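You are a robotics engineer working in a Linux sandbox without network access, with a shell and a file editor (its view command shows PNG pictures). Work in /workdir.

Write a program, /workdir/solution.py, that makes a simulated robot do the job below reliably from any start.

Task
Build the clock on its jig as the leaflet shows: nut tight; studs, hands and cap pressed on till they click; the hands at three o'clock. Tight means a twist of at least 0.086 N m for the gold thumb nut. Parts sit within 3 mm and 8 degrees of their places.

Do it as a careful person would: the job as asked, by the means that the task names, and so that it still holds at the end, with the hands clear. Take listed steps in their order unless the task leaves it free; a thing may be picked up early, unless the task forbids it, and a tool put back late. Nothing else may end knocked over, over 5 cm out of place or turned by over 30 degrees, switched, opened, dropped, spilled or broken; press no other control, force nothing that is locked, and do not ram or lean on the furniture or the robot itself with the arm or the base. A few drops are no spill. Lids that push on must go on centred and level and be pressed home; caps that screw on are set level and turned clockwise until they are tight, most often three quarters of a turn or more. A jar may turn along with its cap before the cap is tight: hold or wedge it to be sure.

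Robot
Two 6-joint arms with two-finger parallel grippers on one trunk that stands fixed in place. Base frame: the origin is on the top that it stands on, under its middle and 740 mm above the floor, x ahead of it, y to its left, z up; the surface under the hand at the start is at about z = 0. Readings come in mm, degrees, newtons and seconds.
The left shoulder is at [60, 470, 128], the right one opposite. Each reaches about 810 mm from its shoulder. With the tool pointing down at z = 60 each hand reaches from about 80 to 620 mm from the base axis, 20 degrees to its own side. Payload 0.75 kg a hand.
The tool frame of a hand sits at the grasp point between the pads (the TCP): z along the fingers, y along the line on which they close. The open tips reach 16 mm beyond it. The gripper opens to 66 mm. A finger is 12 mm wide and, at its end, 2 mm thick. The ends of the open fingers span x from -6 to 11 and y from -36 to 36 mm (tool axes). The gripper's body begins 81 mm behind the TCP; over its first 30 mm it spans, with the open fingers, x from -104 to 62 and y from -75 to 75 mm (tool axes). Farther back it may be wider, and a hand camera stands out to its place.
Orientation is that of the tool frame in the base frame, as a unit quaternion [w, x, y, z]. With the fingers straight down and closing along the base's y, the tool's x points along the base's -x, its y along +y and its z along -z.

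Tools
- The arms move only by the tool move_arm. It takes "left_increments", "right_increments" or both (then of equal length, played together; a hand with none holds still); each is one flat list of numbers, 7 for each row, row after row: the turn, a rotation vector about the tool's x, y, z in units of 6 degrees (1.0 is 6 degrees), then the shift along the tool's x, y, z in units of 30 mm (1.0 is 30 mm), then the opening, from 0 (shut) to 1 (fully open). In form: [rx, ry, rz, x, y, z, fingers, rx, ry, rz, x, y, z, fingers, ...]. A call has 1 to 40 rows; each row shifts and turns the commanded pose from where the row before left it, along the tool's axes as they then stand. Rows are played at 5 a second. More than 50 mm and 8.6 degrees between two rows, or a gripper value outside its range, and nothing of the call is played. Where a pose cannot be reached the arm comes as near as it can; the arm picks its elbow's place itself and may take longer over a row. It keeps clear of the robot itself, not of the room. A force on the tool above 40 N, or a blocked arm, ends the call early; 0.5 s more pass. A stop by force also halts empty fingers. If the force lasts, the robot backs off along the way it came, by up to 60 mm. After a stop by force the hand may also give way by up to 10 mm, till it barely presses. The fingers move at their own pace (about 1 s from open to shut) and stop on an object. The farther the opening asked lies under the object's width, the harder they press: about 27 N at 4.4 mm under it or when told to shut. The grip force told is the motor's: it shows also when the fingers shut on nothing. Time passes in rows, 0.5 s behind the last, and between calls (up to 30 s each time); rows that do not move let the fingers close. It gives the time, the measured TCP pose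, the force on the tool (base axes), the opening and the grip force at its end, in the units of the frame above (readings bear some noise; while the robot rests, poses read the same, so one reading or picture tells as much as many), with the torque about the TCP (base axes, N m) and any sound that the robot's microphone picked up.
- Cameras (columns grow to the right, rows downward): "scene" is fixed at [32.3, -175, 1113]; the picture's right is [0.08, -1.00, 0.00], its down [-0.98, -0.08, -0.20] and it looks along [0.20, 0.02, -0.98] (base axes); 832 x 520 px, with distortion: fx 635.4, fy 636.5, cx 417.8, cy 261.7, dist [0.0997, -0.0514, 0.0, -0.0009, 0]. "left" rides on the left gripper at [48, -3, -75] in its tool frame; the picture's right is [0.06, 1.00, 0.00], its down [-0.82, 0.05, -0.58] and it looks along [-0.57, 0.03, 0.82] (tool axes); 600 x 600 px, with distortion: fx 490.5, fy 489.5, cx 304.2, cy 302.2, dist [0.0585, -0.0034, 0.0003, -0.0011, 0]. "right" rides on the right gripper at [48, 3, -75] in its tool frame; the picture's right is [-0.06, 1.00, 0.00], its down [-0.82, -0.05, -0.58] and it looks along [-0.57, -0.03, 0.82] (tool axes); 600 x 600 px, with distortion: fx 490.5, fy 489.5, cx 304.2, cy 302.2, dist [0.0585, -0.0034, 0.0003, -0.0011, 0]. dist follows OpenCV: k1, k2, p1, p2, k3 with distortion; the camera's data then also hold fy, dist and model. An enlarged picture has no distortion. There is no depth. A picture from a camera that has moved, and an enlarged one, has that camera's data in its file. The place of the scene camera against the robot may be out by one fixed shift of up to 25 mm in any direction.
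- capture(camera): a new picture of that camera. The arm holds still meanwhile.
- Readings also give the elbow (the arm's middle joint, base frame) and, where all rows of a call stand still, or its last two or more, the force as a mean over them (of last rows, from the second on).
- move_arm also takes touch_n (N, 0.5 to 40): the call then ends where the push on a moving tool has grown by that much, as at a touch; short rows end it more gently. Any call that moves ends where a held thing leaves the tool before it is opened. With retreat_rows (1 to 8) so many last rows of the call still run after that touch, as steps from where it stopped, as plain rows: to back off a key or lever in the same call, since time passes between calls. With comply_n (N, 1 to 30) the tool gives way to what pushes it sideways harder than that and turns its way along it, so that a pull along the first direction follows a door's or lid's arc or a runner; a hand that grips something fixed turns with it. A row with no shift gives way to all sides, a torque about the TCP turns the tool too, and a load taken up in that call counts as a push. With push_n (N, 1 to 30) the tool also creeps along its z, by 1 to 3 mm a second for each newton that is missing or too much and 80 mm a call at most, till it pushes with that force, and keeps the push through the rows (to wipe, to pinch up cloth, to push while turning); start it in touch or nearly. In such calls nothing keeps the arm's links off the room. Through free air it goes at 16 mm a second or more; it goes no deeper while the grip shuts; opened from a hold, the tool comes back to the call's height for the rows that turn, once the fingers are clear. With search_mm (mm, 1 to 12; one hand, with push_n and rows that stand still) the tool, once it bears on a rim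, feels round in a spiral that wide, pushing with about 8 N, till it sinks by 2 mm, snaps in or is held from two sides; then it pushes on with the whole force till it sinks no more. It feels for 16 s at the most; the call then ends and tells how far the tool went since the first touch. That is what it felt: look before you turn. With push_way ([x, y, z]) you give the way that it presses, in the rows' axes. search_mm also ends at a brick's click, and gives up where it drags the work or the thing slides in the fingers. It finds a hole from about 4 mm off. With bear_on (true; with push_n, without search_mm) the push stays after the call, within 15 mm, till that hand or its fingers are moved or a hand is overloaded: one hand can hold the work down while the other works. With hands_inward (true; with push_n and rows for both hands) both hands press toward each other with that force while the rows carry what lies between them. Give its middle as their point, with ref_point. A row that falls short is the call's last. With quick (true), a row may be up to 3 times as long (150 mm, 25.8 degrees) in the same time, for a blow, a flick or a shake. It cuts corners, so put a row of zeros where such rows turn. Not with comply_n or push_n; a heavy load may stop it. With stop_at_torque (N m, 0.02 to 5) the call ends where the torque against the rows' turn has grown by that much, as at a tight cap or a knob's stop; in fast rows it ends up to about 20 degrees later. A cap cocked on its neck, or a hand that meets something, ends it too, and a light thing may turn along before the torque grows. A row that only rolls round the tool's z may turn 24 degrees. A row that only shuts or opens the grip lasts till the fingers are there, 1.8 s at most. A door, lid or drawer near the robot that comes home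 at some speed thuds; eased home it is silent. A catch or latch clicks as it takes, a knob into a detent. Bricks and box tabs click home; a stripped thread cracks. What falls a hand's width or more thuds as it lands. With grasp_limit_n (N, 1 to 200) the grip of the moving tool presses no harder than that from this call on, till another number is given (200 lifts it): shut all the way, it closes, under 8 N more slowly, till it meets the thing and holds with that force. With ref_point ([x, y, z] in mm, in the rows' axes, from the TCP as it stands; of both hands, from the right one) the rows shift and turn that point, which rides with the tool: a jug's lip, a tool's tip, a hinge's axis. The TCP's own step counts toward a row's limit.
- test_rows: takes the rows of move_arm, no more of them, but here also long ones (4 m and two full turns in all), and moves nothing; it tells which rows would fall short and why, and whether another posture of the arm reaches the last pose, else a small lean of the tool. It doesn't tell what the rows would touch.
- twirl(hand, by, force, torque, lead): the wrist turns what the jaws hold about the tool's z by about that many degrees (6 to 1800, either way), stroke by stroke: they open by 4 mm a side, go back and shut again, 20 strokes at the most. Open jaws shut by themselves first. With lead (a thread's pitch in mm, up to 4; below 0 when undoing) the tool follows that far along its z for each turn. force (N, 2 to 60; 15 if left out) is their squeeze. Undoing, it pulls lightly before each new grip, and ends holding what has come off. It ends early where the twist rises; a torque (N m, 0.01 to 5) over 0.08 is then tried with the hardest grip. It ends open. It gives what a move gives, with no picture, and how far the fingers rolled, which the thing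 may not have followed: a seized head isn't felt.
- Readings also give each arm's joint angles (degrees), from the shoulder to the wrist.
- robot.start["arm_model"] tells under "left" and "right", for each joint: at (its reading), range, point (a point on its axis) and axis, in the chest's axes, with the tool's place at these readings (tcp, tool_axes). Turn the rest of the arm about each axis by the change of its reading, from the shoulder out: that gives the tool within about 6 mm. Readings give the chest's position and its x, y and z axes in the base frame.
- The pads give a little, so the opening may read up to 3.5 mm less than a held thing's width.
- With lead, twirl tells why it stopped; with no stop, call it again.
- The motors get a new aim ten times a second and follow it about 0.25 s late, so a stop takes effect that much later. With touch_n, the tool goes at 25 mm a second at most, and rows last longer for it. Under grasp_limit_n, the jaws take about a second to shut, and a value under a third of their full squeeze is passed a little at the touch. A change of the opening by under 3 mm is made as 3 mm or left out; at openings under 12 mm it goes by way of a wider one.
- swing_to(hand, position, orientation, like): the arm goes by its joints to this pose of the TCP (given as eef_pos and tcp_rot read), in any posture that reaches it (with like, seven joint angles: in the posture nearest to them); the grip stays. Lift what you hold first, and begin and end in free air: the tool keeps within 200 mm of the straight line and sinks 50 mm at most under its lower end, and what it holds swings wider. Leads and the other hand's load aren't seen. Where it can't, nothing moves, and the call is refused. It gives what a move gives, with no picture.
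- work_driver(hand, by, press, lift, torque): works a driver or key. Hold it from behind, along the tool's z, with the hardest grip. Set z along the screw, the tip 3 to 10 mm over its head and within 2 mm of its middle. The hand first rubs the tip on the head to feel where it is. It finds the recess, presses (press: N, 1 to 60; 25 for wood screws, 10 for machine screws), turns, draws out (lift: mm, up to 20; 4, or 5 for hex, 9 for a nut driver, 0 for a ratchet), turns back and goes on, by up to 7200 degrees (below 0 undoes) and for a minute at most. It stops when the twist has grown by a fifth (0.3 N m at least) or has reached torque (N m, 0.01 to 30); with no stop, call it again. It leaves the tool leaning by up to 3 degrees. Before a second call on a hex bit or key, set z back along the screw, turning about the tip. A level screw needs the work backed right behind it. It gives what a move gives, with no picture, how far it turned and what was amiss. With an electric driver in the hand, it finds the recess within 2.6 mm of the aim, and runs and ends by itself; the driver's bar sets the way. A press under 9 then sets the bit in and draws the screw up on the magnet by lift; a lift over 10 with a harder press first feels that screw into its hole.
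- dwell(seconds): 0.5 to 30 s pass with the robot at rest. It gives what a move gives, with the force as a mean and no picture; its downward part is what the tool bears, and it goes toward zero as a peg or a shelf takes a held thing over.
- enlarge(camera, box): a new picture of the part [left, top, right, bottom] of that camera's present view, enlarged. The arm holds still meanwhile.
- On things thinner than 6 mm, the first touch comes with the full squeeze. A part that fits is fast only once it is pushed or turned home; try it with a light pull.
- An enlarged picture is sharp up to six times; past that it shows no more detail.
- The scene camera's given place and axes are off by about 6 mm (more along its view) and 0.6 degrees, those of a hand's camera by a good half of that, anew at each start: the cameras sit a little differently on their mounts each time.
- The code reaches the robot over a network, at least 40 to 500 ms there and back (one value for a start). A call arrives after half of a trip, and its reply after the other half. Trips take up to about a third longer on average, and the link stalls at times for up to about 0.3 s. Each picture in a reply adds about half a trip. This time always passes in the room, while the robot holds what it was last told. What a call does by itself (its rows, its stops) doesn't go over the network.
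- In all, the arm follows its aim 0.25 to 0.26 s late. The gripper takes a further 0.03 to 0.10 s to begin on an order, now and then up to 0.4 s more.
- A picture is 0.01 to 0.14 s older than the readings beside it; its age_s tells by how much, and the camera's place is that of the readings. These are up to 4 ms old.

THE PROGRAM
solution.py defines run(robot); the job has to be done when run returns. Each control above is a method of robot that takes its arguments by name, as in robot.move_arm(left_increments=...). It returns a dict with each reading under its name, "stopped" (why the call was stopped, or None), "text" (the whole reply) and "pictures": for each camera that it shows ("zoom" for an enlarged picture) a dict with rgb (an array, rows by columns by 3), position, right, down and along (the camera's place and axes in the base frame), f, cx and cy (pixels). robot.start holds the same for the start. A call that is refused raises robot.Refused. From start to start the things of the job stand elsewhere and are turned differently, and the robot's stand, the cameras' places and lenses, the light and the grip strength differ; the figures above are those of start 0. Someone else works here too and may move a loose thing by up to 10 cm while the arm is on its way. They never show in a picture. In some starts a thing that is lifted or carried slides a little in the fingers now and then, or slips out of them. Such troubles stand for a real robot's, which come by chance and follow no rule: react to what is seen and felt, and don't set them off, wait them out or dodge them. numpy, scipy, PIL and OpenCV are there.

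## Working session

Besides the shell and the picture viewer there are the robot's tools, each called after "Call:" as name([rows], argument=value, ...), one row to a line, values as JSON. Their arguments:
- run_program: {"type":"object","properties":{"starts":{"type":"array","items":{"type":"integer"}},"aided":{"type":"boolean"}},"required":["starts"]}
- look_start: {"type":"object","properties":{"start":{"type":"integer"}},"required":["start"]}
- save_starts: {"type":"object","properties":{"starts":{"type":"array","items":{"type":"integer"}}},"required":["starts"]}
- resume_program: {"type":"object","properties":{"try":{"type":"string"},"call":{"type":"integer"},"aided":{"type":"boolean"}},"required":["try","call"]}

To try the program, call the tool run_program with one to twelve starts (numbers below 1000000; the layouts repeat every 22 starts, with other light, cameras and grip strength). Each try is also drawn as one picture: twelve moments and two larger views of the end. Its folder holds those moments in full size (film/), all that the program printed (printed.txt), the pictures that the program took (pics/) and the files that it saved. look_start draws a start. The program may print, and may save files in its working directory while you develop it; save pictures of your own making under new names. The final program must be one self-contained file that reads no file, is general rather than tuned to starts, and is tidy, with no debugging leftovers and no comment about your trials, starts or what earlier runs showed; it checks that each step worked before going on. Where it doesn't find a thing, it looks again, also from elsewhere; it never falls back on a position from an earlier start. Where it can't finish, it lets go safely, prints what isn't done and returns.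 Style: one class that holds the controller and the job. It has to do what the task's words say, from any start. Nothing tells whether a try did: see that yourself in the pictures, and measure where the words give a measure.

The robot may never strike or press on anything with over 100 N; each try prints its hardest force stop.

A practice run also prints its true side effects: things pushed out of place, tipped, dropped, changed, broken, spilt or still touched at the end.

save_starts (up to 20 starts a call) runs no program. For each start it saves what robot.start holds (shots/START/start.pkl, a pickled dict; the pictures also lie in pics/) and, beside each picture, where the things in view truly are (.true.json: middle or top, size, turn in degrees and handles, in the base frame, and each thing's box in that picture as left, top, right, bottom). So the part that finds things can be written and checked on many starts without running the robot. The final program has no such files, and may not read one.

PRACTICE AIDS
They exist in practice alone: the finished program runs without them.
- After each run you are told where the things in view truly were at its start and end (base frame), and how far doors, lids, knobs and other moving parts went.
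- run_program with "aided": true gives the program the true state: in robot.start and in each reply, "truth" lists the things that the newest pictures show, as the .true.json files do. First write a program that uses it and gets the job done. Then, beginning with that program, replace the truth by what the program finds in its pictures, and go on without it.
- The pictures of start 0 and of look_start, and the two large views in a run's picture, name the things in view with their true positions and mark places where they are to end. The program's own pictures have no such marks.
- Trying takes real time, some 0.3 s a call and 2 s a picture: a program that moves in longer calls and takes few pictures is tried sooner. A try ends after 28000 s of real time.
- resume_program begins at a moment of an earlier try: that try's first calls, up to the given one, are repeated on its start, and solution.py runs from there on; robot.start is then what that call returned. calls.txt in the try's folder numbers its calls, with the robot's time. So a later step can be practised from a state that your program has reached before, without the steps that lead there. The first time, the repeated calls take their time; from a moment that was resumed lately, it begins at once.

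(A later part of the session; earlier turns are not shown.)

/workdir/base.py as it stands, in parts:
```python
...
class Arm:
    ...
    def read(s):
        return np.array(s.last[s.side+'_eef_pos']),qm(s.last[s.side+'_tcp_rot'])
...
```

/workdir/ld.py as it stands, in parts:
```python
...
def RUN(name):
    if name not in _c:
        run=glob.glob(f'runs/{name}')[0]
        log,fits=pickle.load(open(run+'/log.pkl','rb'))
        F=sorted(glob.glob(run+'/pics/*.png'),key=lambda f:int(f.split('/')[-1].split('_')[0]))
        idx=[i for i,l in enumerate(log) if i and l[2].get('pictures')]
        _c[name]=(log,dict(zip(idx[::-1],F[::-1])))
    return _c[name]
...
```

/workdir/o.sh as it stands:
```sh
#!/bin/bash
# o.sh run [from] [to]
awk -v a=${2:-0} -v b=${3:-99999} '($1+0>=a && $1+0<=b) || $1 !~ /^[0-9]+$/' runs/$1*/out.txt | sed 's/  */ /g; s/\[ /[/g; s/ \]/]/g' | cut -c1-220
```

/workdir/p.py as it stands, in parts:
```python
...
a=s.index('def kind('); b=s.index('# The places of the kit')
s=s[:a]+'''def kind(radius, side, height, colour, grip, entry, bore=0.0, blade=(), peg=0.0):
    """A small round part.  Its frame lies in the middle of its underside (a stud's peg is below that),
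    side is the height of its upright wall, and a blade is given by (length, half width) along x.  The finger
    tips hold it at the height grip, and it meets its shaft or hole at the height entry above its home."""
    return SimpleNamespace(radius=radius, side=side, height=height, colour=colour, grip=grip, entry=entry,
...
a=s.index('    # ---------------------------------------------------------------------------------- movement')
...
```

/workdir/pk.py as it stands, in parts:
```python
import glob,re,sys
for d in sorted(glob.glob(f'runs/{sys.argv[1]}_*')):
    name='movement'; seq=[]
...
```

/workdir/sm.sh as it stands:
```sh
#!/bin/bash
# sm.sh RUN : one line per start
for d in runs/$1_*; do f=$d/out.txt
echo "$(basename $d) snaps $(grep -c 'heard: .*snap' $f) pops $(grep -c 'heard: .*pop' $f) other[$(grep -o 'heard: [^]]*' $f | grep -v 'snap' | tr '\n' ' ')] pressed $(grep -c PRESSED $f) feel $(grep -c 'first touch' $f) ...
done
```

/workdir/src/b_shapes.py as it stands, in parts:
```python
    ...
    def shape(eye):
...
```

Call:
run_program(starts=[68,69,71,72,77,78,79,81,84,85,86,87])

```text
start 68: the program ran to its end; ended at 1215 s after 715 calls; force stops 0; side effects: none; picture: runs/040_start68/film.png
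truly, at the start (base frame, mm): clock movement middle [524.0, 109.0, 30.0], turned -15.0 degrees; poured dial middle [208.0, -68.0, 43.0], turned -65.0 degrees; rubber washer middle [342.0, -339.0, 22.0], turned 96.0 degrees; steel washer middle [348.0, -393.0, 21.0], turned 96.0 degrees; gold thumb nut middle [353.0, -444.0, 16.0], turned 96.0 degrees; gold stud middle [259.0, -493.0, 14.0], turned 96.0 degrees; gold stud middle [300.0, -440.0, 14.0], turned 96.0 degrees; gold stud middle [203.0, -403.0, 14.0], turned 96.0 degrees; gold stud middle [208.0, -451.0, 14.0], turned 96.0 degrees; pearl stud middle [198.0, -355.0, 14.0], turned 96.0 degrees; pearl stud middle [249.0, -398.0, 14.0], turned 96.0 degrees; pearl stud middle [214.0, -498.0, 14.0], turned 96.0 degrees; pearl stud middle [289.0, -345.0, 14.0], turned 96.0 degrees; pearl stud middle [254.0, -445.0, 14.0], turned 96.0 degrees; pearl stud middle [305.0, -488.0, 14.0], turned 96.0 degrees; pearl stud middle [294.0, -393.0, 14.0], turned 96.0 degrees
truly, at the end (base frame, mm): clock movement middle [361.0, -185.0, 57.0], turned -90.0 degrees; poured dial middle [347.0, -186.0, 49.0], turned -90.0 degrees; rubber washer middle [348.0, -185.0, 44.0], turned 124.0 degrees; steel washer middle [348.0, -185.0, 53.0], turned 109.0 degrees; gold thumb nut middle [348.0, -185.0, 59.0], turned 97.0 degrees; gold stud middle [347.0, -253.0, 55.0], turned 96.0 degrees; gold stud middle [414.0, -185.0, 55.0], turned 173.0 degrees; gold stud middle [280.0, -186.0, 55.0], turned 128.0 degrees; gold stud middle [347.0, -119.0, 55.0], turned 68.0 degrees; pearl stud middle [380.0, -127.0, 55.0], turned 36.0 degrees; pearl stud middle [289.0, -152.0, 55.0], turned 128.0 degrees; pearl stud middle [405.0, -152.0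, 55.0], turned -147.0 degrees; pearl stud middle [405.0, -219.0, 55.0], turned 148.0 degrees; pearl stud middle [313.0, -128.0, 55.0], turned 96.0 degrees; pearl stud middle [314.0, -244.0, 55.0], turned 98.0 degrees; pearl stud middle [381.0, -244.0, 55.0], turned 128.0 degrees

start 69: the program ran to its end; ended at 1276 s after 799 calls; force stops 0; side effects: none; picture: runs/040_start69/film.png
truly, at the start (base frame, mm): clock movement middle [423.0, 90.0, 30.0], turned -31.0 degrees; poured dial middle [201.0, -24.0, 43.0], turned -85.0 degrees; rubber washer middle [335.0, -353.0, 22.0], turned 95.0 degrees; steel washer middle [340.0, -407.0, 21.0], turned 95.0 degrees; gold thumb nut middle [344.0, -458.0, 16.0], turned 95.0 degrees; gold stud middle [249.0, -505.0, 14.0], turned 95.0 degrees; gold stud middle [291.0, -453.0, 14.0], turned 95.0 degrees; gold stud middle [195.0, -414.0, 14.0], turned 95.0 degrees; gold stud middle [199.0, -462.0, 14.0], turned 95.0 degrees; pearl stud middle [190.0, -366.0, 14.0], turned 95.0 degrees; pearl stud middle [240.0, -410.0, 14.0], turned 95.0 degrees; pearl stud middle [203.0, -509.0, 14.0], turned 95.0 degrees; pearl stud middle [282.0, -358.0, 14.0], turned 95.0 degrees; pearl stud middle [245.0, -457.0, 14.0], turned 95.0 degrees; pearl stud middle [295.0, -501.0, 14.0], turned 95.0 degrees; pearl stud middle [286.0, -406.0, 14.0], turned 95.0 degrees
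truly, at the end (base frame, mm): clock movement middle [311.0, -185.0, 57.0], turned -90.0 degrees; poured dial middle [298.0, -185.0, 49.0], turned -90.0 degrees; rubber washer middle [297.0, -186.0, 44.0], turned 124.0 degrees; steel washer middle [298.0, -185.0, 53.0], turned 115.0 degrees; gold thumb nut middle [298.0, -185.0, 59.0], turned 99.0 degrees; gold stud middle [298.0, -252.0, 55.0], turned 81.0 degrees; gold stud middle [365.0, -185.0, 55.0], turned -176.0 degrees; gold stud middle [231.0, -185.0, 55.0], turned 128.0 degrees; gold stud middle [298.0, -118.0, 55.0], turned 67.0 degrees; pearl stud middle [331.0, -127.0, 55.0], turned 50.0 degrees; pearl stud middle [240.0, -152.0, 55.0], turned 84.0 degrees; pearl stud middle [356.0, -152.0, 55.0], turned -159.0 degrees; pearl stud middle [356.0, -219.0, 55.0], turned 148.0 degrees; pearl stud middle [264.0, -127.0, 55.0], turned 71.0 degrees; pearl stud middle [265.0, -243.0, 55.0], turned 95.0 degrees; pearl stud middle [332.0, -243.0, 55.0], turned 124.0 degrees

start 71: the program ran to its end; ended at 980 s after 747 calls; force stops 0; side effects: none; picture: runs/040_start71/film.png
truly, at the start (base frame, mm): clock movement middle [544.0, 72.0, 30.0], turned -26.0 degrees; poured dial middle [214.0, -8.0, 43.0], turned -55.0 degrees; rubber washer middle [388.0, -357.0, 22.0], turned 88.0 degrees; steel washer middle [386.0, -411.0, 21.0], turned 88.0 degrees; gold thumb nut middle [384.0, -463.0, 16.0], turned 88.0 degrees; gold stud middle [284.0, -497.0, 14.0], turned 88.0 degrees; gold stud middle [331.0, -451.0, 14.0], turned 88.0 degrees; gold stud middle [241.0, -399.0, 14.0], turned 88.0 degrees; gold stud middle [240.0, -447.0, 14.0], turned 88.0 degrees; pearl stud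 middle [243.0, -351.0, 14.0], turned 88.0 degrees; pearl stud middle [287.0, -401.0, 14.0], turned 88.0 degrees; pearl stud middle [238.0, -495.0, 14.0], turned 88.0 degrees; pearl stud middle [335.0, -355.0, 14.0], turned 88.0 degrees; pearl stud middle [286.0, -449.0, 14.0], turned 88.0 degrees; pearl stud middle [330.0, -499.0, 14.0], turned 88.0 degrees; pearl stud middle [333.0, -403.0, 14.0], turned 88.0 degrees
truly, at the end (base frame, mm): clock movement middle [361.0, -185.0, 57.0], turned -90.0 degrees; poured dial middle [348.0, -185.0, 49.0], turned -90.0 degrees; rubber washer middle [347.0, -186.0, 44.0], turned 116.0 degrees; steel washer middle [348.0, -185.0, 53.0], turned 118.0 degrees; gold thumb nut middle [348.0, -185.0, 59.0], turned 94.0 degrees; gold stud middle [348.0, -252.0, 55.0], turned 87.0 degrees; gold stud middle [415.0, -185.0, 55.0], turned 176.0 degrees; gold stud middle [281.0, -185.0, 55.0], turned 96.0 degrees; gold stud middle [348.0, -118.0, 55.0], turned 40.0 degrees; pearl stud middle [382.0, -127.0, 55.0], turned 24.0 degrees; pearl stud middle [290.0, -151.0, 55.0], turned 116.0 degrees; pearl stud middle [406.0, -151.0, 55.0], turned -178.0 degrees; pearl stud middle [406.0, -218.0, 55.0], turned 136.0 degrees; pearl stud middle [315.0, -127.0, 55.0], turned 88.0 degrees; pearl stud middle [315.0, -243.0, 55.0], turned 88.0 degrees; pearl stud middle [382.0, -243.0, 55.0], turned 120.0 degrees
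nut: it is not where it was

start 72: the program ran to its end; ended at 1135 s after 715 calls; force stops 0; side effects: none; picture: runs/040_start72/film.png
truly, at the start (base frame, mm): clock movement middle [434.0, 100.0, 30.0], turned 31.0 degrees; poured dial middle [197.0, 11.0, 43.0], turned -86.0 degrees; rubber washer middle [354.0, -340.0, 22.0], turned 84.0 degrees; steel washer middle [348.0, -394.0, 21.0], turned 84.0 degrees; gold thumb nut middle [342.0, -446.0, 16.0], turned 84.0 degrees; gold stud middle [240.0, -472.0, 14.0], turned 84.0 degrees; gold stud middle [291.0, -430.0, 14.0], turned 84.0 degrees; gold stud middle [205.0, -372.0, 14.0], turned 84.0 degrees; gold stud middle [199.0, -419.0, 14.0], turned 84.0 degrees; pearl stud middle [210.0, -324.0, 14.0], turned 84.0 degrees; pearl stud middle [250.0, -377.0, 14.0], turned 84.0 degrees; pearl stud middle [194.0, -467.0, 14.0], turned 84.0 degrees; pearl stud middle [301.0, -334.0, 14.0], turned 84.0 degrees; pearl stud middle [245.0, -425.0, 14.0], turned 84.0 degrees; pearl stud middle [285.0, -477.0, 14.0], turned 84.0 degrees; pearl stud middle [296.0, -382.0, 14.0], turned 84.0 degrees
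truly, at the end (base frame, mm): clock movement middle [311.0, -185.0, 57.0], turned -90.0 degrees; poured dial middle [298.0, -185.0, 49.0], turned -90.0 degrees; rubber washer middle [297.0, -185.0, 44.0], turned 116.0 degrees; steel washer middle [298.0, -185.0, 53.0], turned 119.0 degrees; gold thumb nut middle [298.0, -185.0, 59.0], turned 103.0 degrees; gold stud middle [298.0, -252.0, 55.0], turned 108.0 degrees; gold stud middle [365.0, -185.0, 55.0], turned 164.0 degrees; gold stud middle [231.0, -185.0, 55.0], turned 115.0 degrees; gold stud middle [298.0, -118.0, 55.0], turned 52.0 degrees; pearl stud middle [331.0, -127.0, 55.0], turned 23.0 degrees; pearl stud middle [240.0, -151.0, 55.0], turned 112.0 degrees; pearl stud middle [356.0, -152.0, 55.0], turned -146.0 degrees; pearl stud middle [356.0, -219.0, 55.0], turned 136.0 degrees; pearl stud middle [264.0, -127.0, 55.0], turned 61.0 degrees; pearl stud middle [264.0, -243.0, 55.0], turned 108.0 degrees; pearl stud middle [331.0, -243.0, 55.0], turned 112.0 degrees

start 77: the program ran to its end; ended at 1121 s after 709 calls; force stops 0; side effects: none; picture: runs/040_start77/film.png
truly, at the start (base frame, mm): clock movement middle [432.0, 56.0, 30.0], turned -33.0 degrees; poured dial middle [198.0, -63.0, 43.0], turned -75.0 degrees; rubber washer middle [339.0, -352.0, 22.0], turned 99.0 degrees; steel washer middle [348.0, -406.0, 21.0], turned 99.0 degrees; gold thumb nut middle [356.0, -457.0, 16.0], turned 99.0 degrees; gold stud middle [265.0, -510.0, 14.0], turned 99.0 degrees; gold stud middle [302.0, -456.0, 14.0], turned 99.0 degrees; gold stud middle [204.0, -423.0, 14.0], turned 99.0 degrees; gold stud middle [212.0, -470.0, 14.0], turned 99.0 degrees; pearl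 stud middle [196.0, -376.0, 14.0], turned 99.0 degrees; pearl stud middle [249.0, -416.0, 14.0], turned 99.0 degrees; pearl stud middle [219.0, -518.0, 14.0], turned 99.0 degrees; pearl stud middle [287.0, -361.0, 14.0], turned 99.0 degrees; pearl stud middle [257.0, -463.0, 14.0], turned 99.0 degrees; pearl stud middle [310.0, -503.0, 14.0], turned 99.0 degrees; pearl stud middle [295.0, -408.0, 14.0], turned 99.0 degrees
truly, at the end (base frame, mm): clock movement middle [361.0, -185.0, 57.0], turned -90.0 degrees; poured dial middle [347.0, -185.0, 49.0], turned -90.0 degrees; steel washer middle [347.0, -185.0, 53.0], turned 125.0 degrees; gold thumb nut middle [348.0, -185.0, 59.0], turned 104.0 degrees; gold stud middle [347.0, -252.0, 55.0], turned 84.0 degrees; gold stud middle [414.0, -185.0, 55.0], turned -172.0 degrees; gold stud middle [280.0, -186.0, 55.0], turned 120.0 degrees; gold stud middle [346.0, -118.0, 55.0], turned 76.0 degrees; pearl stud middle [380.0, -127.0, 55.0], turned 55.0 degrees; pearl stud middle [289.0, -152.0, 55.0], turned 124.0 degrees; pearl stud middle [405.0, -151.0, 55.0], turned -169.0 degrees; pearl stud middle [405.0, -218.0, 55.0], turned 152.0 degrees; pearl stud middle [313.0, -128.0, 55.0], turned 99.0 degrees; pearl stud middle [314.0, -244.0, 55.0], turned 100.0 degrees; pearl stud middle [381.0, -243.0, 55.0], turned 132.0 degrees; pearl stud middle [289.0, -219.0, 55.0], turned 132.0 degrees

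start 78: the program ran to its end; ended at 983 s after 698 calls; force stops 0; side effects: none; picture: runs/040_start78/film.png
truly, at the start (base frame, mm): clock movement middle [477.0, 77.0, 30.0], turned -18.0 degrees; poured dial middle [242.0, 70.0, 43.0], turned -73.0 degrees; rubber washer middle [345.0, -361.0, 22.0], turned 90.0 degrees; steel washer middle [344.0, -415.0, 21.0], turned 90.0 degrees; gold thumb nut middle [344.0, -467.0, 16.0], turned 90.0 degrees; gold stud middle [245.0, -505.0, 14.0], turned 90.0 degrees; gold stud middle [291.0, -457.0, 14.0], turned 90.0 degrees; gold stud middle [199.0, -409.0, 14.0], turned 90.0 degrees; gold stud middle [199.0, -457.0, 14.0], turned 90.0 degrees; pearl stud middle [200.0, -361.0, 14.0], turned 90.0 degrees; pearl stud middle [245.0, -409.0, 14.0], turned 90.0 degrees; pearl stud middle [199.0, -505.0, 14.0], turned 90.0 degrees; pearl stud middle [292.0, -361.0, 14.0], turned 90.0 degrees; pearl stud middle [245.0, -457.0, 14.0], turned 90.0 degrees; pearl stud middle [291.0, -505.0, 14.0], turned 90.0 degrees; pearl stud middle [291.0, -409.0, 14.0], turned 90.0 degrees
truly, at the end (base frame, mm): clock movement middle [311.0, -184.0, 57.0], turned -90.0 degrees; poured dial middle [298.0, -184.0, 49.0], turned -90.0 degrees; steel washer middle [298.0, -184.0, 53.0], turned 116.0 degrees; gold thumb nut middle [298.0, -184.0, 59.0], turned 87.0 degrees; gold stud middle [298.0, -251.0, 55.0], turned 90.0 degrees; gold stud middle [365.0, -184.0, 55.0], turned 178.0 degrees; gold stud middle [231.0, -183.0, 55.0], turned 130.0 degrees; gold stud middle [299.0, -117.0, 55.0], turned 81.0 degrees; pearl stud middle [332.0, -126.0, 55.0], turned 29.0 degrees; pearl stud middle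 [240.0, -150.0, 55.0], turned 82.0 degrees; pearl stud middle [356.0, -151.0, 55.0], turned -155.0 degrees; pearl stud middle [356.0, -218.0, 55.0], turned 142.0 degrees; pearl stud middle [265.0, -126.0, 55.0], turned 62.0 degrees; pearl stud middle [264.0, -242.0, 55.0], turned 75.0 degrees; pearl stud middle [331.0, -242.0, 55.0], turned 118.0 degrees; pearl stud middle [240.0, -217.0, 55.0], turned 118.0 degrees

start 79: the program ran to its end; ended at 1264 s after 708 calls; force stops 0; side effects: none; picture: runs/040_start79/film.png
truly, at the start (base frame, mm): clock movement middle [495.0, 90.0, 30.0], turned -10.0 degrees; poured dial middle [202.0, -60.0, 43.0], turned -36.0 degrees; rubber washer middle [420.0, -335.0, 22.0], turned 89.0 degrees; steel washer middle [419.0, -389.0, 21.0], turned 89.0 degrees; gold thumb nut middle [417.0, -441.0, 16.0], turned 89.0 degrees; gold stud middle [317.0, -477.0, 14.0], turned 89.0 degrees; gold stud middle [365.0, -430.0, 14.0], turned 89.0 degrees; gold stud middle [274.0, -380.0, 14.0], turned 89.0 degrees; gold stud middle [273.0, -428.0, 14.0], turned 89.0 degrees; pearl stud middle [275.0, -332.0, 14.0], turned 89.0 degrees; pearl stud middle [320.0, -381.0, 14.0], turned 89.0 degrees; pearl stud middle [271.0, -476.0, 14.0], turned 89.0 degrees; pearl stud middle [367.0, -334.0, 14.0], turned 89.0 degrees; pearl stud middle [319.0, -429.0, 14.0], turned 89.0 degrees; pearl stud middle [363.0, -478.0, 14.0], turned 89.0 degrees; pearl stud middle [366.0, -382.0, 14.0], turned 89.0 degrees
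truly, at the end (base frame, mm): clock movement middle [361.0, -185.0, 57.0], turned -90.0 degrees; poured dial middle [347.0, -185.0, 49.0], turned -90.0 degrees; steel washer middle [347.0, -185.0, 53.0], turned 26.0 degrees; gold thumb nut middle [348.0, -185.0, 59.0], turned 149.0 degrees; gold stud middle [347.0, -252.0, 55.0], turned 113.0 degrees; gold stud middle [414.0, -185.0, 55.0], turned 165.0 degrees; gold stud middle [280.0, -185.0, 55.0], turned 116.0 degrees; gold stud middle [347.0, -118.0, 55.0], turned 50.0 degrees; pearl stud middle [380.0, -127.0, 55.0], turned 25.0 degrees; pearl stud middle [289.0, -152.0, 55.0], turned 116.0 degrees; pearl stud middle [405.0, -152.0, 55.0], turned -158.0 degrees; pearl stud middle [405.0, -219.0, 55.0], turned 136.0 degrees; pearl stud middle [313.0, -127.0, 55.0], turned 88.0 degrees; pearl stud middle [313.0, -243.0, 55.0], turned 112.0 degrees; pearl stud middle [380.0, -243.0, 55.0], turned 117.0 degrees; pearl stud middle [289.0, -219.0, 55.0], turned 116.0 degrees

start 81: the program ran to its end; ended at 1066 s after 746 calls; force stops 0; side effects: none; picture: runs/040_start81/film.png
truly, at the start (base frame, mm): clock movement middle [468.0, 122.0, 30.0], turned -15.0 degrees; poured dial middle [234.0, 29.0, 43.0], turned -42.0 degrees; rubber washer middle [336.0, -324.0, 22.0], turned 97.0 degrees; steel washer middle [343.0, -378.0, 21.0], turned 97.0 degrees; gold thumb nut middle [350.0, -429.0, 16.0], turned 97.0 degrees; gold stud middle [257.0, -480.0, 14.0], turned 97.0 degrees; gold stud middle [296.0, -426.0, 14.0], turned 97.0 degrees; gold stud middle [199.0, -390.0, 14.0], turned 97.0 degrees; gold stud middle [205.0, -438.0, 14.0], turned 97.0 degrees; pearl stud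 middle [192.0, -343.0, 14.0], turned 97.0 degrees; pearl stud middle [244.0, -384.0, 14.0], turned 97.0 degrees; pearl stud middle [211.0, -486.0, 14.0], turned 97.0 degrees; pearl stud middle [284.0, -331.0, 14.0], turned 97.0 degrees; pearl stud middle [251.0, -432.0, 14.0], turned 97.0 degrees; pearl stud middle [302.0, -474.0, 14.0], turned 97.0 degrees; pearl stud middle [290.0, -378.0, 14.0], turned 97.0 degrees
truly, at the end (base frame, mm): clock movement middle [311.0, -185.0, 57.0], turned -90.0 degrees; poured dial middle [297.0, -184.0, 49.0], turned -90.0 degrees; rubber washer middle [297.0, -185.0, 44.0], turned 122.0 degrees; steel washer middle [297.0, -184.0, 53.0], turned 107.0 degrees; gold thumb nut middle [298.0, -185.0, 59.0], turned 103.0 degrees; gold stud middle [297.0, -251.0, 55.0], turned 134.0 degrees; gold stud middle [364.0, -184.0, 55.0], turned 178.0 degrees; gold stud middle [230.0, -184.0, 55.0], turned 129.0 degrees; gold stud middle [297.0, -117.0, 55.0], turned 59.0 degrees; pearl stud middle [331.0, -126.0, 55.0], turned 37.0 degrees; pearl stud middle [239.0, -151.0, 55.0], turned 126.0 degrees; pearl stud middle [355.0, -151.0, 55.0], turned -149.0 degrees; pearl stud middle [355.0, -218.0, 55.0], turned 149.0 degrees; pearl stud middle [264.0, -126.0, 55.0], turned 90.0 degrees; pearl stud middle [263.0, -242.0, 55.0], turned 122.0 degrees; pearl stud middle [330.0, -242.0, 55.0], turned 130.0 degrees

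start 84: the program ran to its end; ended at 1132 s after 722 calls; force stops 0; side effects: none; picture: runs/040_start84/film.png
truly, at the start (base frame, mm): clock movement middle [424.0, 107.0, 30.0], turned 1.0 degrees; poured dial middle [234.0, 17.0, 43.0], turned -101.0 degrees; rubber washer middle [332.0, -340.0, 22.0], turned 102.0 degrees; steel washer middle [343.0, -392.0, 21.0], turned 102.0 degrees; gold thumb nut middle [354.0, -443.0, 16.0], turned 102.0 degrees; gold stud middle [265.0, -501.0, 14.0], turned 102.0 degrees; gold stud middle [300.0, -444.0, 14.0], turned 102.0 degrees; gold stud middle [200.0, -416.0, 14.0], turned 102.0 degrees; gold stud middle [210.0, -463.0, 14.0], turned 102.0 degrees; pearl stud middle [190.0, -369.0, 14.0], turned 102.0 degrees; pearl stud middle [245.0, -407.0, 14.0], turned 102.0 degrees; pearl stud middle [220.0, -510.0, 14.0], turned 102.0 degrees; pearl stud middle [280.0, -350.0, 14.0], turned 102.0 degrees; pearl stud middle [255.0, -454.0, 14.0], turned 102.0 degrees; pearl stud middle [310.0, -491.0, 14.0], turned 102.0 degrees; pearl stud middle [290.0, -397.0, 14.0], turned 102.0 degrees
truly, at the end (base frame, mm): clock movement middle [311.0, -185.0, 57.0], turned -90.0 degrees; poured dial middle [297.0, -185.0, 49.0], turned -90.0 degrees; rubber washer middle [298.0, -186.0, 44.0], turned 126.0 degrees; steel washer middle [297.0, -185.0, 53.0], turned 130.0 degrees; gold thumb nut middle [298.0, -185.0, 59.0], turned 112.0 degrees; gold stud middle [297.0, -252.0, 55.0], turned 87.0 degrees; gold stud middle [364.0, -185.0, 55.0], turned -167.0 degrees; gold stud middle [230.0, -185.0, 55.0], turned 142.0 degrees; gold stud middle [297.0, -118.0, 55.0], turned 70.0 degrees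; pearl stud middle [331.0, -127.0, 55.0], turned 56.0 degrees; pearl stud middle [239.0, -152.0, 55.0], turned 102.0 degrees; pearl stud middle [355.0, -152.0, 55.0], turned -153.0 degrees; pearl stud middle [355.0, -219.0, 55.0], turned 153.0 degrees; pearl stud middle [264.0, -127.0, 55.0], turned 98.0 degrees; pearl stud middle [264.0, -243.0, 55.0], turned 101.0 degrees; pearl stud middle [331.0, -243.0, 55.0], turned 130.0 degrees

start 85: the program ran to its end; ended at 962 s after 720 calls; force stops 0; side effects: none; picture: runs/040_start85/film.png
truly, at the start (base frame, mm): clock movement middle [481.0, 102.0, 30.0], turned 28.0 degrees; poured dial middle [221.0, 7.0, 43.0], turned -38.0 degrees; rubber washer middle [349.0, -348.0, 22.0], turned 76.0 degrees; steel washer middle [336.0, -401.0, 21.0], turned 76.0 degrees; gold thumb nut middle [323.0, -451.0, 16.0], turned 76.0 degrees; gold stud middle [218.0, -464.0, 14.0], turned 76.0 degrees; gold stud middle [274.0, -429.0, 14.0], turned 76.0 degrees; gold stud middle [196.0, -360.0, 14.0], turned 76.0 degrees; gold stud middle [185.0, -406.0, 14.0], turned 76.0 degrees; pearl stud middle [208.0, -313.0, 14.0], turned 76.0 degrees; pearl stud middle [241.0, -371.0, 14.0], turned 76.0 degrees; pearl stud middle [173.0, -453.0, 14.0], turned 76.0 degrees; pearl stud middle [297.0, -335.0, 14.0], turned 76.0 degrees; pearl stud middle [229.0, -417.0, 14.0], turned 76.0 degrees; pearl stud middle [262.0, -475.0, 14.0], turned 76.0 degrees; pearl stud middle [286.0, -382.0, 14.0], turned 76.0 degrees
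truly, at the end (base frame, mm): clock movement middle [311.0, -185.0, 57.0], turned -90.0 degrees; poured dial middle [298.0, -185.0, 49.0], turned -90.0 degrees; rubber washer middle [298.0, -186.0, 44.0], turned 112.0 degrees; steel washer middle [298.0, -185.0, 53.0], turned 112.0 degrees; gold thumb nut middle [298.0, -185.0, 59.0], turned 85.0 degrees; gold stud middle [298.0, -252.0, 55.0], turned 128.0 degrees; gold stud middle [365.0, -185.0, 55.0], turned 157.0 degrees; gold stud middle [231.0, -185.0, 55.0], turned 103.0 degrees; gold stud middle [298.0, -118.0, 55.0], turned 33.0 degrees; pearl stud middle [332.0, -127.0, 55.0], turned 16.0 degrees; pearl stud middle [240.0, -151.0, 55.0], turned 104.0 degrees; pearl stud middle [356.0, -152.0, 55.0], turned -164.0 degrees; pearl stud middle [356.0, -219.0, 55.0], turned 124.0 degrees; pearl stud middle [265.0, -127.0, 55.0], turned 107.0 degrees; pearl stud middle [264.0, -243.0, 55.0], turned 100.0 degrees; pearl stud middle [331.0, -243.0, 55.0], turned 104.0 degrees

start 86: the program ran to its end; ended at 1092 s after 709 calls; force stops 0; side effects: none; picture: runs/040_start86/film.png
truly, at the start (base frame, mm): clock movement middle [419.0, 93.0, 30.0], turned 19.0 degrees; poured dial middle [228.0, 53.0, 43.0], turned -91.0 degrees; rubber washer middle [320.0, -357.0, 22.0], turned 99.0 degrees; steel washer middle [329.0, -410.0, 21.0], turned 99.0 degrees; gold thumb nut middle [337.0, -461.0, 16.0], turned 99.0 degrees; gold stud middle [245.0, -515.0, 14.0], turned 99.0 degrees; gold stud middle [283.0, -460.0, 14.0], turned 99.0 degrees; gold stud middle [185.0, -427.0, 14.0], turned 99.0 degrees; gold stud middle [192.0, -474.0, 14.0], turned 99.0 degrees; pearl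 stud middle [177.0, -380.0, 14.0], turned 99.0 degrees; pearl stud middle [230.0, -420.0, 14.0], turned 99.0 degrees; pearl stud middle [200.0, -522.0, 14.0], turned 99.0 degrees; pearl stud middle [268.0, -365.0, 14.0], turned 99.0 degrees; pearl stud middle [238.0, -467.0, 14.0], turned 99.0 degrees; pearl stud middle [291.0, -507.0, 14.0], turned 99.0 degrees; pearl stud middle [276.0, -412.0, 14.0], turned 99.0 degrees
truly, at the end (base frame, mm): clock movement middle [311.0, -185.0, 57.0], turned -90.0 degrees; poured dial middle [298.0, -184.0, 49.0], turned -90.0 degrees; rubber washer middle [298.0, -185.0, 44.0], turned 124.0 degrees; steel washer middle [298.0, -185.0, 53.0], turned 124.0 degrees; gold thumb nut middle [298.0, -185.0, 59.0], turned 93.0 degrees; gold stud middle [298.0, -251.0, 55.0], turned 84.0 degrees; gold stud middle [365.0, -184.0, 55.0], turned -172.0 degrees; gold stud middle [231.0, -184.0, 55.0], turned 127.0 degrees; gold stud middle [298.0, -117.0, 55.0], turned 79.0 degrees; pearl stud middle [332.0, -126.0, 55.0], turned 39.0 degrees; pearl stud middle [240.0, -151.0, 55.0], turned 128.0 degrees; pearl stud middle [356.0, -151.0, 55.0], turned -156.0 degrees; pearl stud middle [356.0, -218.0, 55.0], turned 151.0 degrees; pearl stud middle [265.0, -126.0, 55.0], turned 96.0 degrees; pearl stud middle [265.0, -242.0, 55.0], turned 84.0 degrees; pearl stud middle [332.0, -242.0, 55.0], turned 127.0 degrees

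start 87: the program ran to its end; ended at 932 s after 731 calls; force stops 0; side effects: none; picture: runs/040_start87/film.png
truly, at the start (base frame, mm): clock movement middle [475.0, 113.0, 30.0], turned 29.0 degrees; poured dial middle [239.0, -7.0, 43.0], turned -79.0 degrees; rubber washer middle [353.0, -323.0, 22.0], turned 91.0 degrees; steel washer middle [354.0, -377.0, 21.0], turned 91.0 degrees; gold thumb nut middle [354.0, -429.0, 16.0], turned 91.0 degrees; gold stud middle [255.0, -468.0, 14.0], turned 91.0 degrees; gold stud middle [301.0, -420.0, 14.0], turned 91.0 degrees; gold stud middle [208.0, -373.0, 14.0], turned 91.0 degrees; gold stud middle [209.0, -421.0, 14.0], turned 91.0 degrees; pearl stud middle [208.0, -325.0, 14.0], turned 91.0 degrees; pearl stud middle [254.0, -372.0, 14.0], turned 91.0 degrees; pearl stud middle [209.0, -469.0, 14.0], turned 91.0 degrees; pearl stud middle [300.0, -324.0, 14.0], turned 91.0 degrees; pearl stud middle [255.0, -420.0, 14.0], turned 91.0 degrees; pearl stud middle [301.0, -468.0, 14.0], turned 91.0 degrees; pearl stud middle [300.0, -372.0, 14.0], turned 91.0 degrees
truly, at the end (base frame, mm): clock movement middle [362.0, -184.0, 57.0], turned -90.0 degrees; poured dial middle [349.0, -184.0, 49.0], turned -90.0 degrees; steel washer middle [349.0, -184.0, 53.0], turned 118.0 degrees; gold thumb nut middle [349.0, -184.0, 59.0], turned 96.0 degrees; gold stud middle [348.0, -251.0, 55.0], turned 119.0 degrees; gold stud middle [416.0, -184.0, 55.0], turned 171.0 degrees; gold stud middle [282.0, -183.0, 55.0], turned 103.0 degrees; gold stud middle [349.0, -117.0, 55.0], turned 39.0 degrees; pearl stud middle [383.0, -126.0, 55.0], turned 31.0 degrees; pearl stud middle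 [291.0, -150.0, 55.0], turned 119.0 degrees; pearl stud middle [407.0, -151.0, 55.0], turned -143.0 degrees; pearl stud middle [406.0, -218.0, 55.0], turned 139.0 degrees; pearl stud middle [316.0, -125.0, 55.0], turned 90.0 degrees; pearl stud middle [315.0, -241.0, 55.0], turned 114.0 degrees; pearl stud middle [382.0, -242.0, 55.0], turned 122.0 degrees; pearl stud middle [290.0, -217.0, 55.0], turned 119.0 degrees
```

```bash
cd /workdir; cp -r src src_v4; ./sm.sh 040; for d in runs/040_*; do echo -n "${d:5}: "; grep -E "^[0-9]+ +nut [0-9]" $d/out.txt | tail -7 | awk '{printf "%s:%.2f/%.2f ", $3,$5,$7}' | cut -c1-330; echo; done; cat > ends.py <<'EOF'
# ends.py RUN : last hand picture of every start
import glob,sys,cv2,numpy as np
tiles=[]
for d in sorted(glob.glob(f'runs/{sys.argv[1]}_*')):
    f=sorted(glob.glob(d+'/pics/*.png'),key=lambda f:int(f.split('/')[-1].split('_')[0]))[-1]
    im=cv2.imread(f); h,w=im.shape[:2]; s=min(h,w); im=cv2.resize(im[(h-s)//2:(h+s)//2,(w-s)//2:(w+s)//2],(330,330),interpolation=cv2.INTER_AREA)
    cv2.putText(im,d.split('start')[1],(4,20),0,0.7,(0,255,255),2); tiles.append(im)
while len(tiles)%4: tiles.append(0*tiles[0])
cv2.imwrite('v/a.png',np.vstack([np.hstack(tiles[i:i+4]) for i in range(0,len(tiles),4)]))
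EOF
python3 ends.py 040
```

```text
040_start68 snaps 15 pops 0 other[] pressed 3 feel 0 slid 0 wider 0 mis 0 | h m0.85 1.6 -0.1;h [0.3 0. ;m m0.72 2.3 2.3;m m0.95 1. 1.4;c [-0. -0. ;
040_start69 snaps 15 pops 0 other[] pressed 5 feel 0 slid 1 wider 0 mis 0 | h m0.83 0.2 -0.1;h m0.92 -0.8 -0.1;m m0.66 1.4 -0.8;m m0.96 -0. -1.6;c [-0.4 -0. ;
040_start71 snaps 15 pops 0 other[] pressed 2 feel 0 slid 1 wider 0 mis 1 | h m0.72 0.2 0.9;h m0.83 -1. 0.9;m m0.78 2.2 -3.5;m m0.72 2.2 -6.6;m m0.89 1.9 2.7;m m0.80 1.8 -0.4;m m0.95 0.4 -3.2;c [-0. 0. ;
040_start72 snaps 15 pops 0 other[] pressed 2 feel 0 slid 0 wider 0 mis 0 | h m0.83 0.9 -0.2;h m0.84 -0.6 -0.2;m m0.86 1.8 0.3;m m0.95 0.2 -1.7;c [-0.1 0. ;
040_start77 snaps 15 pops 0 other[] pressed 2 feel 0 slid 0 wider 0 mis 0 | h m0.83 1.3 0.4;h m0.91 0.1 0.4;m m0.68 2.8 -0.1;m m0.97 0.9 -0.5;c [0.4 0. ;
040_start78 snaps 15 pops 0 other[] pressed 2 feel 0 slid 1 wider 0 mis 0 | h m0.74 0.3 0.5;h m0.81 -1.1 0.6;m m0.66 2.8 1.5;m m0.95 0.4 0.9;c [0. 0. ;
040_start79 snaps 15 pops 0 other[] pressed 3 feel 0 slid 0 wider 1 mis 0 | h m0.82 1. 0.4;h m0.89 0.2 0.2;m [0.1 -0. ;m [0.2 0. ;c [0.3 0. ;
040_start81 snaps 15 pops 0 other[] pressed 2 feel 0 slid 1 wider 0 mis 0 | h m0.83 1. 0.3;h m0.90 -0.3 0.3;m [0.3 -0. ;m m0.87 2.6 1.9;m m0.93 1. -0.3;c [0.2 0. ;
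040_start84 snaps 15 pops 0 other[] pressed 3 feel 0 slid 0 wider 0 mis 0 | h m0.84 0.8 -0.3;h m0.92 -0.1 -0.4;m m0.71 2.4 0.3;m m0.97 0.5 -0.7;c [0.1 0. ;
040_start85 snaps 15 pops 0 other[] pressed 2 feel 0 slid 0 wider 0 mis 0 | h m0.84 0.5 0.2;h m0.92 -0.7 0.2;m m0.59 2.1 0.5;m m0.96 0.1 -0.5;c [-0.2 0. ;
040_start86 snaps 15 pops 0 other[] pressed 2 feel 0 slid 2 wider 0 mis 0 | h m0.81 -0.1 -0.2;h m0.90 -1. -0.1;m m0.84 2. 1.7;m [-0.5 0. ;c [-0.1 0. ;
040_start87 snaps 15 pops 0 other[] pressed 2 feel 0 slid 1 wider 0 mis 0 | h [0.2 0. ;h m0.84 -1.1 -0.1;m m0.63 2.3 6.2;m m0.73 2.3 5.8;m m0.83 2.2 -2.1;m m0.96 0.9 -1.9;c [0.1 0. ;
040_start68: 2148:0.06/0.15 2158:0.13/0.16 2164:0.09/0.10 2174:0.13/0.15 2180:0.13/0.12 2186:0.16/0.26 2192:0.22/0.36 

040_start69: 2110:0.00/0.03 2130:0.03/0.01 2140:0.05/0.03 2160:0.09/0.07 2170:0.09/0.12 2180:0.13/0.21 2186:0.18/0.20 

040_start71: 2110:0.00/0.06 2130:0.03/0.10 2150:0.08/0.11 2160:0.05/0.06 2180:0.10/0.14 2186:0.08/0.14 2196:0.20/0.30 

040_start72: 2110:0.06/0.08 2120:0.06/0.06 2140:0.06/0.05 2160:0.12/0.07 2170:0.14/0.16 2176:0.17/0.20 2182:0.20/0.23 

040_start77: 2151:0.14/0.14 2157:0.12/0.10 2163:0.12/0.11 2169:0.13/0.15 2175:0.14/0.14 2181:0.16/0.17 2187:0.18/0.19 

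040_start78: 2129:0.06/0.03 2139:0.02/0.05 2159:0.04/-0.01 2179:0.16/0.13 2185:0.10/0.21 2191:0.14/0.20 2197:0.24/0.31 

040_start79: 2096:0.09/0.07 2106:0.12/0.13 2112:0.10/0.17 2118:0.11/0.16 2124:0.15/0.16 2130:0.14/0.15 2136:0.15/0.17 

040_start81: 2110:0.02/0.06 2130:0.03/0.09 2140:0.02/0.10 2160:0.04/0.12 2170:0.12/0.18 2176:0.14/0.19 2182:0.15/0.22 

040_start84: 2125:0.02/0.01 2145:0.10/0.16 2151:0.06/0.14 2161:0.06/0.14 2171:0.13/0.15 2177:0.15/0.19 2183:0.14/0.24 

040_start85: 2140:0.04/0.12 2150:0.09/0.11 2160:0.10/0.06 2170:0.12/0.13 2176:0.08/0.09 2186:0.15/0.19 2192:0.17/0.23 

040_start86: 2110:-0.01/-0.01 2130:0.03/-0.05 2140:0.06/0.05 2160:0.05/0.04 2180:0.10/0.10 2190:0.14/0.21 2196:0.18/0.24 

040_start87: 2109:0.04/0.07 2129:0.04/0.05 2149:0.06/0.09 2159:0.03/0.10 2179:0.08/0.08 2189:0.15/0.24 2195:0.17/0.28 
```

View /workdir/v/a.png

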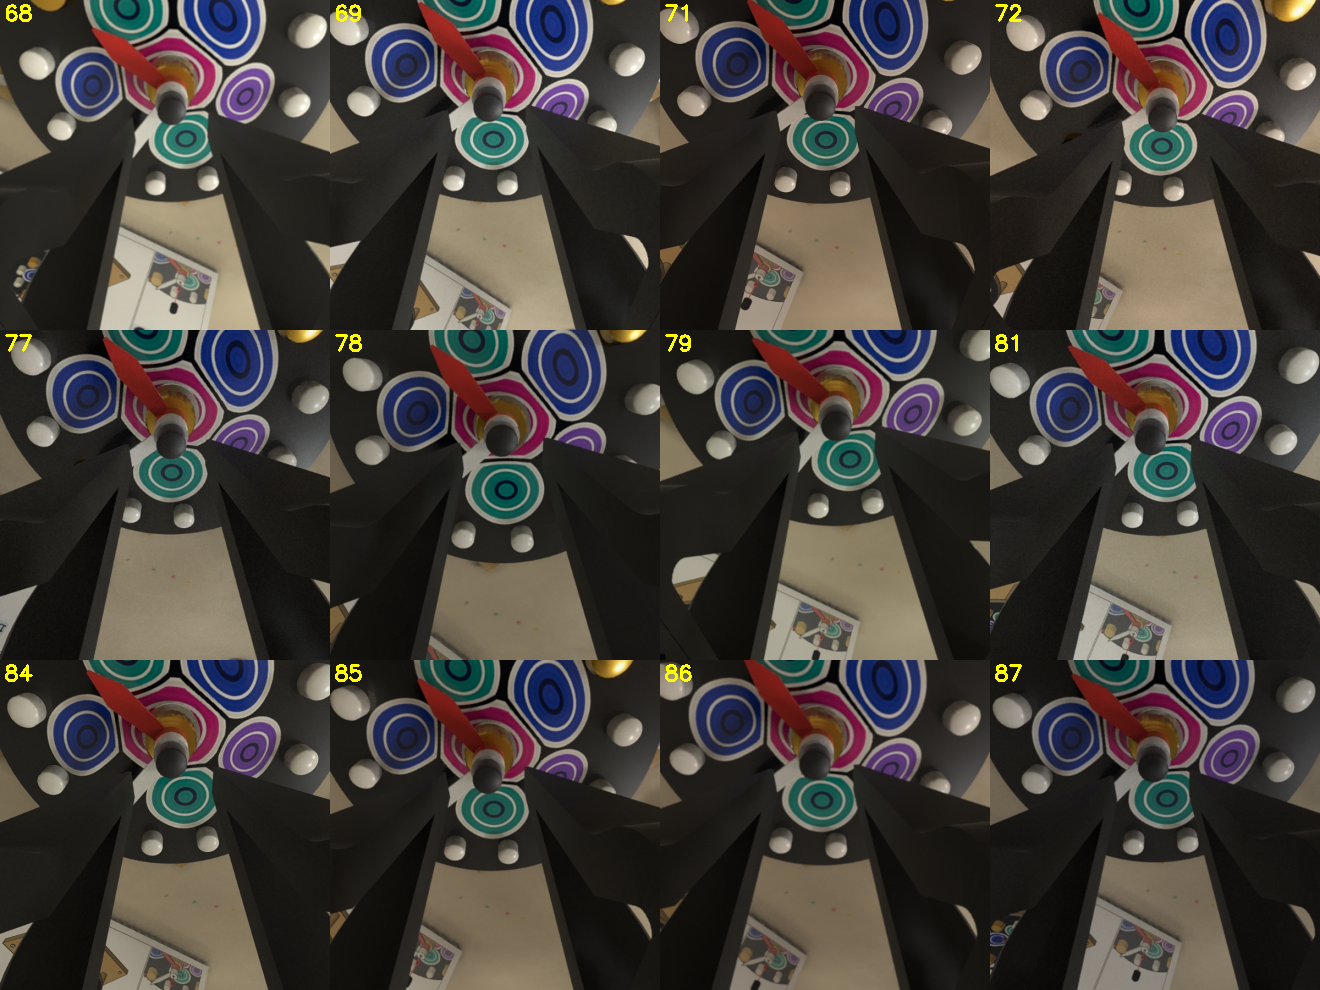

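```bash
cd /workdir && grep -E "plan (nut|steel)" runs/040_start79/out.txt runs/040_start78/out.txt; grep -E "^[0-9]+ +nut [0-9]" runs/040_start79/out.txt | awk '{printf "%s:%.2f/%.2f ", $3,$5,$7}'; echo; n=$(grep -E "^[0-9]+ +nut [0-9]" runs/040_start79/out.txt | tail -1 | cut -d' ' -f1); ./o.sh 040_start79 $((n-16)) $((n+6)) | cut -c1-150 | grep -v " nut "
```

```text
runs/040_start79/out.txt:129 plan steel washer [25.  0. 18. 50.]
runs/040_start79/out.txt:156 plan nut [25.  0. 22. 50.]
runs/040_start78/out.txt:135 plan steel washer [25.   0.  20.1 48.1]
runs/040_start78/out.txt:160 plan nut [24.9  0.  21.7 45.7]
40:-0.01/-0.02 80:0.01/-0.01 120:0.06/0.06 160:0.03/0.04 170:0.01/0.03 210:0.05/-0.00 250:0.04/0.08 290:-0.01/-0.01 330:0.05/0.09 340:0.08/0.08 350:0.03/-0.01 390:0.06/0.04 430:0.01/0.06 470:0.06/0.03 500:0.01/0.01 540:0.04/-0.02 580:0.03/0.06 620:0.05/0.10 630:0.03/0.03 670:0.04/0.07 710:0.04/0.06 750:0.08/0.05 790:0.07/0.06 830:-0.02/-0.02 870:0.02/0.01 910:0.04/0.04 950:0.02/0.01 990:0.07/0.08 1000:0.04/0.04 1040:0.03/0.05 1080:0.06/0.08 1120:0.05/0.06 1160:0.08/0.01 1200:0.03/-0.01 1240:0.05/0.03 1280:0.03/0.03 1320:0.04/0.06 1360:0.03/-0.04 1400:0.03/0.05 1440:0.06/0.05 1480:0.06/0.06 1490:0.01/-0.01 1530:0.04/0.03 1570:0.03/-0.00 1610:0.05/0.02 1650:0.08/0.06 1690:0.05/0.01 1730:0.05/0.06 1770:0.10/0.07 1780:0.04/-0.01 1820:0.10/0.07 1830:0.06/-0.01 1870:0.07/0.04 1910:0.07/0.02 1930:0.04/0.02 1950:0.04/0.06 1970:0.07/0.04 1990:0.04/0.01 2010:0.08/0.05 2030:0.07/0.10 2040:0.08/0.08 2050:0.09/0.08 2060:0.10/0.07 2070:0.09/0.17 2076:0.06/0.11 2086:0.13/0.09 2096:0.09/0.07 2106:0.12/0.13 2112:0.10/0.17 2118:0.11/0.16 2124:0.15/0.16 2130:0.14/0.15 2136:0.15/0.17 
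276 576s roll/tighten r n5 tips [348.7 -182.4 58.8] err [0.6 0.4 2.7] 0.7 F [1 2 1] w 22.3
277 578s roll/tighten r n5 tips [349.4 -183.1 58.3] err [1.3 -0.2 2.2] 0.4 F [-3 -3 -3] w 22.3
278 580s roll/tighten r n5 tips [349.5 -184. 58.4] err [1.5 -1. 2.4] 0.5 F [2 2 -2] w 22.3
279 582s roll/tighten r n5 tips [349.7 -184.3 58.] err [1.7 -1.3 1.9] 0.3 F [6 5 -2] w 22.3
280 584s roll/tighten r n5 tips [349.9 -184.5 58.1] err [1.9 -1.4 2.] 0.4 F [4 4 -1] w 22.3
281 586s roll/tighten r n5 tips [350.3 -184.6 57.] err [2.3 -1.7 0.9] 0.5 F [10 8 -1] w 22.3
282 588s roll/tighten r n5 tips [349.9 -184.7 57.1] err [1.9 -1.7 1.] 0.5 F [5 2 -4] w 22.3
283 590s roll/tighten r n5 tips [349.8 -184.1 56.8] err [1.9 -1.1 0.7] 0.6 F [7 5 -2] w 22.3
284 592s roll/tighten r n5 tips [349.8 -184.1 56.7] err [1.9 -1.1 0.6] 0.3 F [3 2 -2] w 22.3
285 594s roll/tighten r n5 tips [349.4 -184.4 56.5] err [1.5 -1.3 0.4] 0.9 F [6 5 0] w 22.3
286 596s roll/tighten r n5 tips [349.3 -184.7 55.7] err [1.3 -1.7 -0.4] 0.6 F [8 6 -2] w 22.3
287 598s roll/tighten r n5 tips [349.3 -184.7 55.7] err [1.4 -1.6 -0.4] 0.8 F [6 4 -2] w 22.3
288 600s roll/tighten r n5 tips [349.2 -184.8 55.7] err [1.3 -1.8 -0.4] 0.7 F [6 4 -2] w 22.3
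289 602s roll/tighten r n5 tips [349.2 -184.8 55.8] err [1.3 -1.7 -0.3] 0.7 F [3 2 -1] w 22.3
290 604s roll/tighten r n5 tips [349.1 -184.5 55.5] err [1.3 -1.5 -0.6] 1.1 F [5 4 -2] w 22.3
291 606s roll/tighten r n5 tips [348.8 -184.6 55.7] err [0.9 -1.5 -0.4] 1.0 F [2 1 -4] w 22.3
292 608s roll/tighten r n5 tips [348.6 -184.4 55.7] err [0.8 -1.4 -0.4] 1.1 F [5 4 -2] w 22.3
293 609s release/tighten r n1 tips [347.9 -184.5 55.8] err [-0.7 0. 0.1] 0.2 F [-2 -3 -4] w 22.3
294 fingers 36 -> 36.5 0.0
295 613s inspect/tighten r n4 tips [347.7 -184. 75.5] err [-0.7 0.9 1.6] 0.2 F [0 1 -5] w 40.3
296 see right dial True m0.90 n208 s4.1 [-0.4 -0.4 -0.2 -0.1 -0.8 1.1] [347.9 -183. 45.5] y0.3 t0.1
296 MARK 6 cpu 93
296 plan gold stud [23.6 0. 20.9 97.9]
297 620s travel/take r n22 tips [364.8 -426.5 48.7] err [-0.2 1.1 2.2] 0.4 F [2 0 4] w 66.0
298 see right mat True m0.95 n234 s0.9 [-0.8 0.3 0.8 -0.2 -0. -0.1] [389.1 -404.3 -0.] y-1.3 t0.0
298 part m0.86 [-0. -0. -0. 0. 0. 0.]
```

```bash
cd /workdir && n=$(grep -E "^[0-9]+ +nut 2201" runs/038_start55/out.txt | tail -1 | cut -d' ' -f1); ./o.sh 038_start55 $((n-4)) $((n+4)) | cut -c1-120 | paste - - | cut -c1-200; python3 - <<'EOF'
import re
T={68:(96,97),69:(95,99),71:(88,94),72:(84,103),77:(99,104),78:(90,87),79:(89,149),81:(97,103),84:(102,112),85:(76,85),86:(99,93),87:(91,96)}
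for s,(a,b) in T.items():
    t=open(f'runs/040_start{s}/out.txt').read()
    p=[float(x) for x in re.findall(r'plan nut \[(.*)\]',t)[-1].split()]
    L=re.findall(r' nut (\d+) lag (\S+) felt (\S+)',t); base=sorted((float(l[1])+float(l[2]))/2 for l in L[:45])[22]
    print(s,'true',round(2160+a+p[3]-p[2]-b),'count',L[-1],'base %.3f'%base)
EOF
```

```text
287 478s settle/tighten r n1 tips [353. -184.9 59.5] err [0.2 -0.2 3.] 0.6 F [-6 -6 0] w 39.6	288 479s settle/tighten r n1 tips [352.5 -184.9 57.2] err [-0.2 -0.2 0.7] 0.2 F [-5 -6 0] w 39.6
289 fingers 0 -> 22.7 24.4	290 482s roll/tighten r n5 tips [352.5 -184.5 56.5] err [-0.3 0.2 0.] 1.2 F [-6 -7 0] w 22.7
290 nut 2191 lag 0.116 felt 0.189 proof 0.03	291 483s roll/tighten r n5 tips [352.3 -184.5 56.4] err [-0.5 0.2 -0.1] 1.9 F [-2 -2 -4] w 22.7
291 nut 2201 lag 0.175 felt 0.344 proof 0.17	292 485s roll/tighten r n5 tips [350.7 -183.3 56.6] err [-2.1 1.3 0.1] 1.3 F [-2 -1 -1] w 23.1
292 nut 2211 lag 0.096 felt 0.145 proof 0.17	293 487s roll/tighten r n5 tips [350.4 -182.9 56.7] err [-2.4 1.7 0.2] 0.5 F [-3 -3 0] w 22.4
293 nut 2221 lag 0.018 felt 0.052 proof 0.09	294 488s roll/tighten r n5 tips [350.5 -176.3 58.] err [-2.5 8.1 1.5] 1.7 F [-3 2 1] w 21.8
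294 nut 2261 lag 0.092 felt 0.061 proof 0.04	295 490s roll/tighten r n5 tips [351.9 -174.4 59.] err [-1.2 9.9 2.5] 2.1 F [3 5 -5] w 20.0
295 nut 2271 lag 0.057 felt 0.114 proof 0.01	
68 true 2191 count ('2192', '0.219', '0.356') base 0.019
69 true 2184 count ('2186', '0.181', '0.200') base 0.036
71 true 2182 count ('2196', '0.200', '0.303') base 0.026
72 true 2173 count ('2182', '0.196', '0.229') base 0.051
77 true 2183 count ('2187', '0.177', '0.189') base 0.036
78 true 2187 count ('2197', '0.244', '0.312') base 0.025
79 true 2128 count ('2136', '0.147', '0.170') base 0.038
81 true 2182 count ('2182', '0.149', '0.218') base 0.026
84 true 2178 count ('2183', '0.142', '0.239') base 0.046
85 true 2179 count ('2192', '0.169', '0.228') base 0.036
86 true 2194 count ('2196', '0.177', '0.242') base 0.021
87 true 2183 count ('2195', '0.170', '0.277') base 0.030
```

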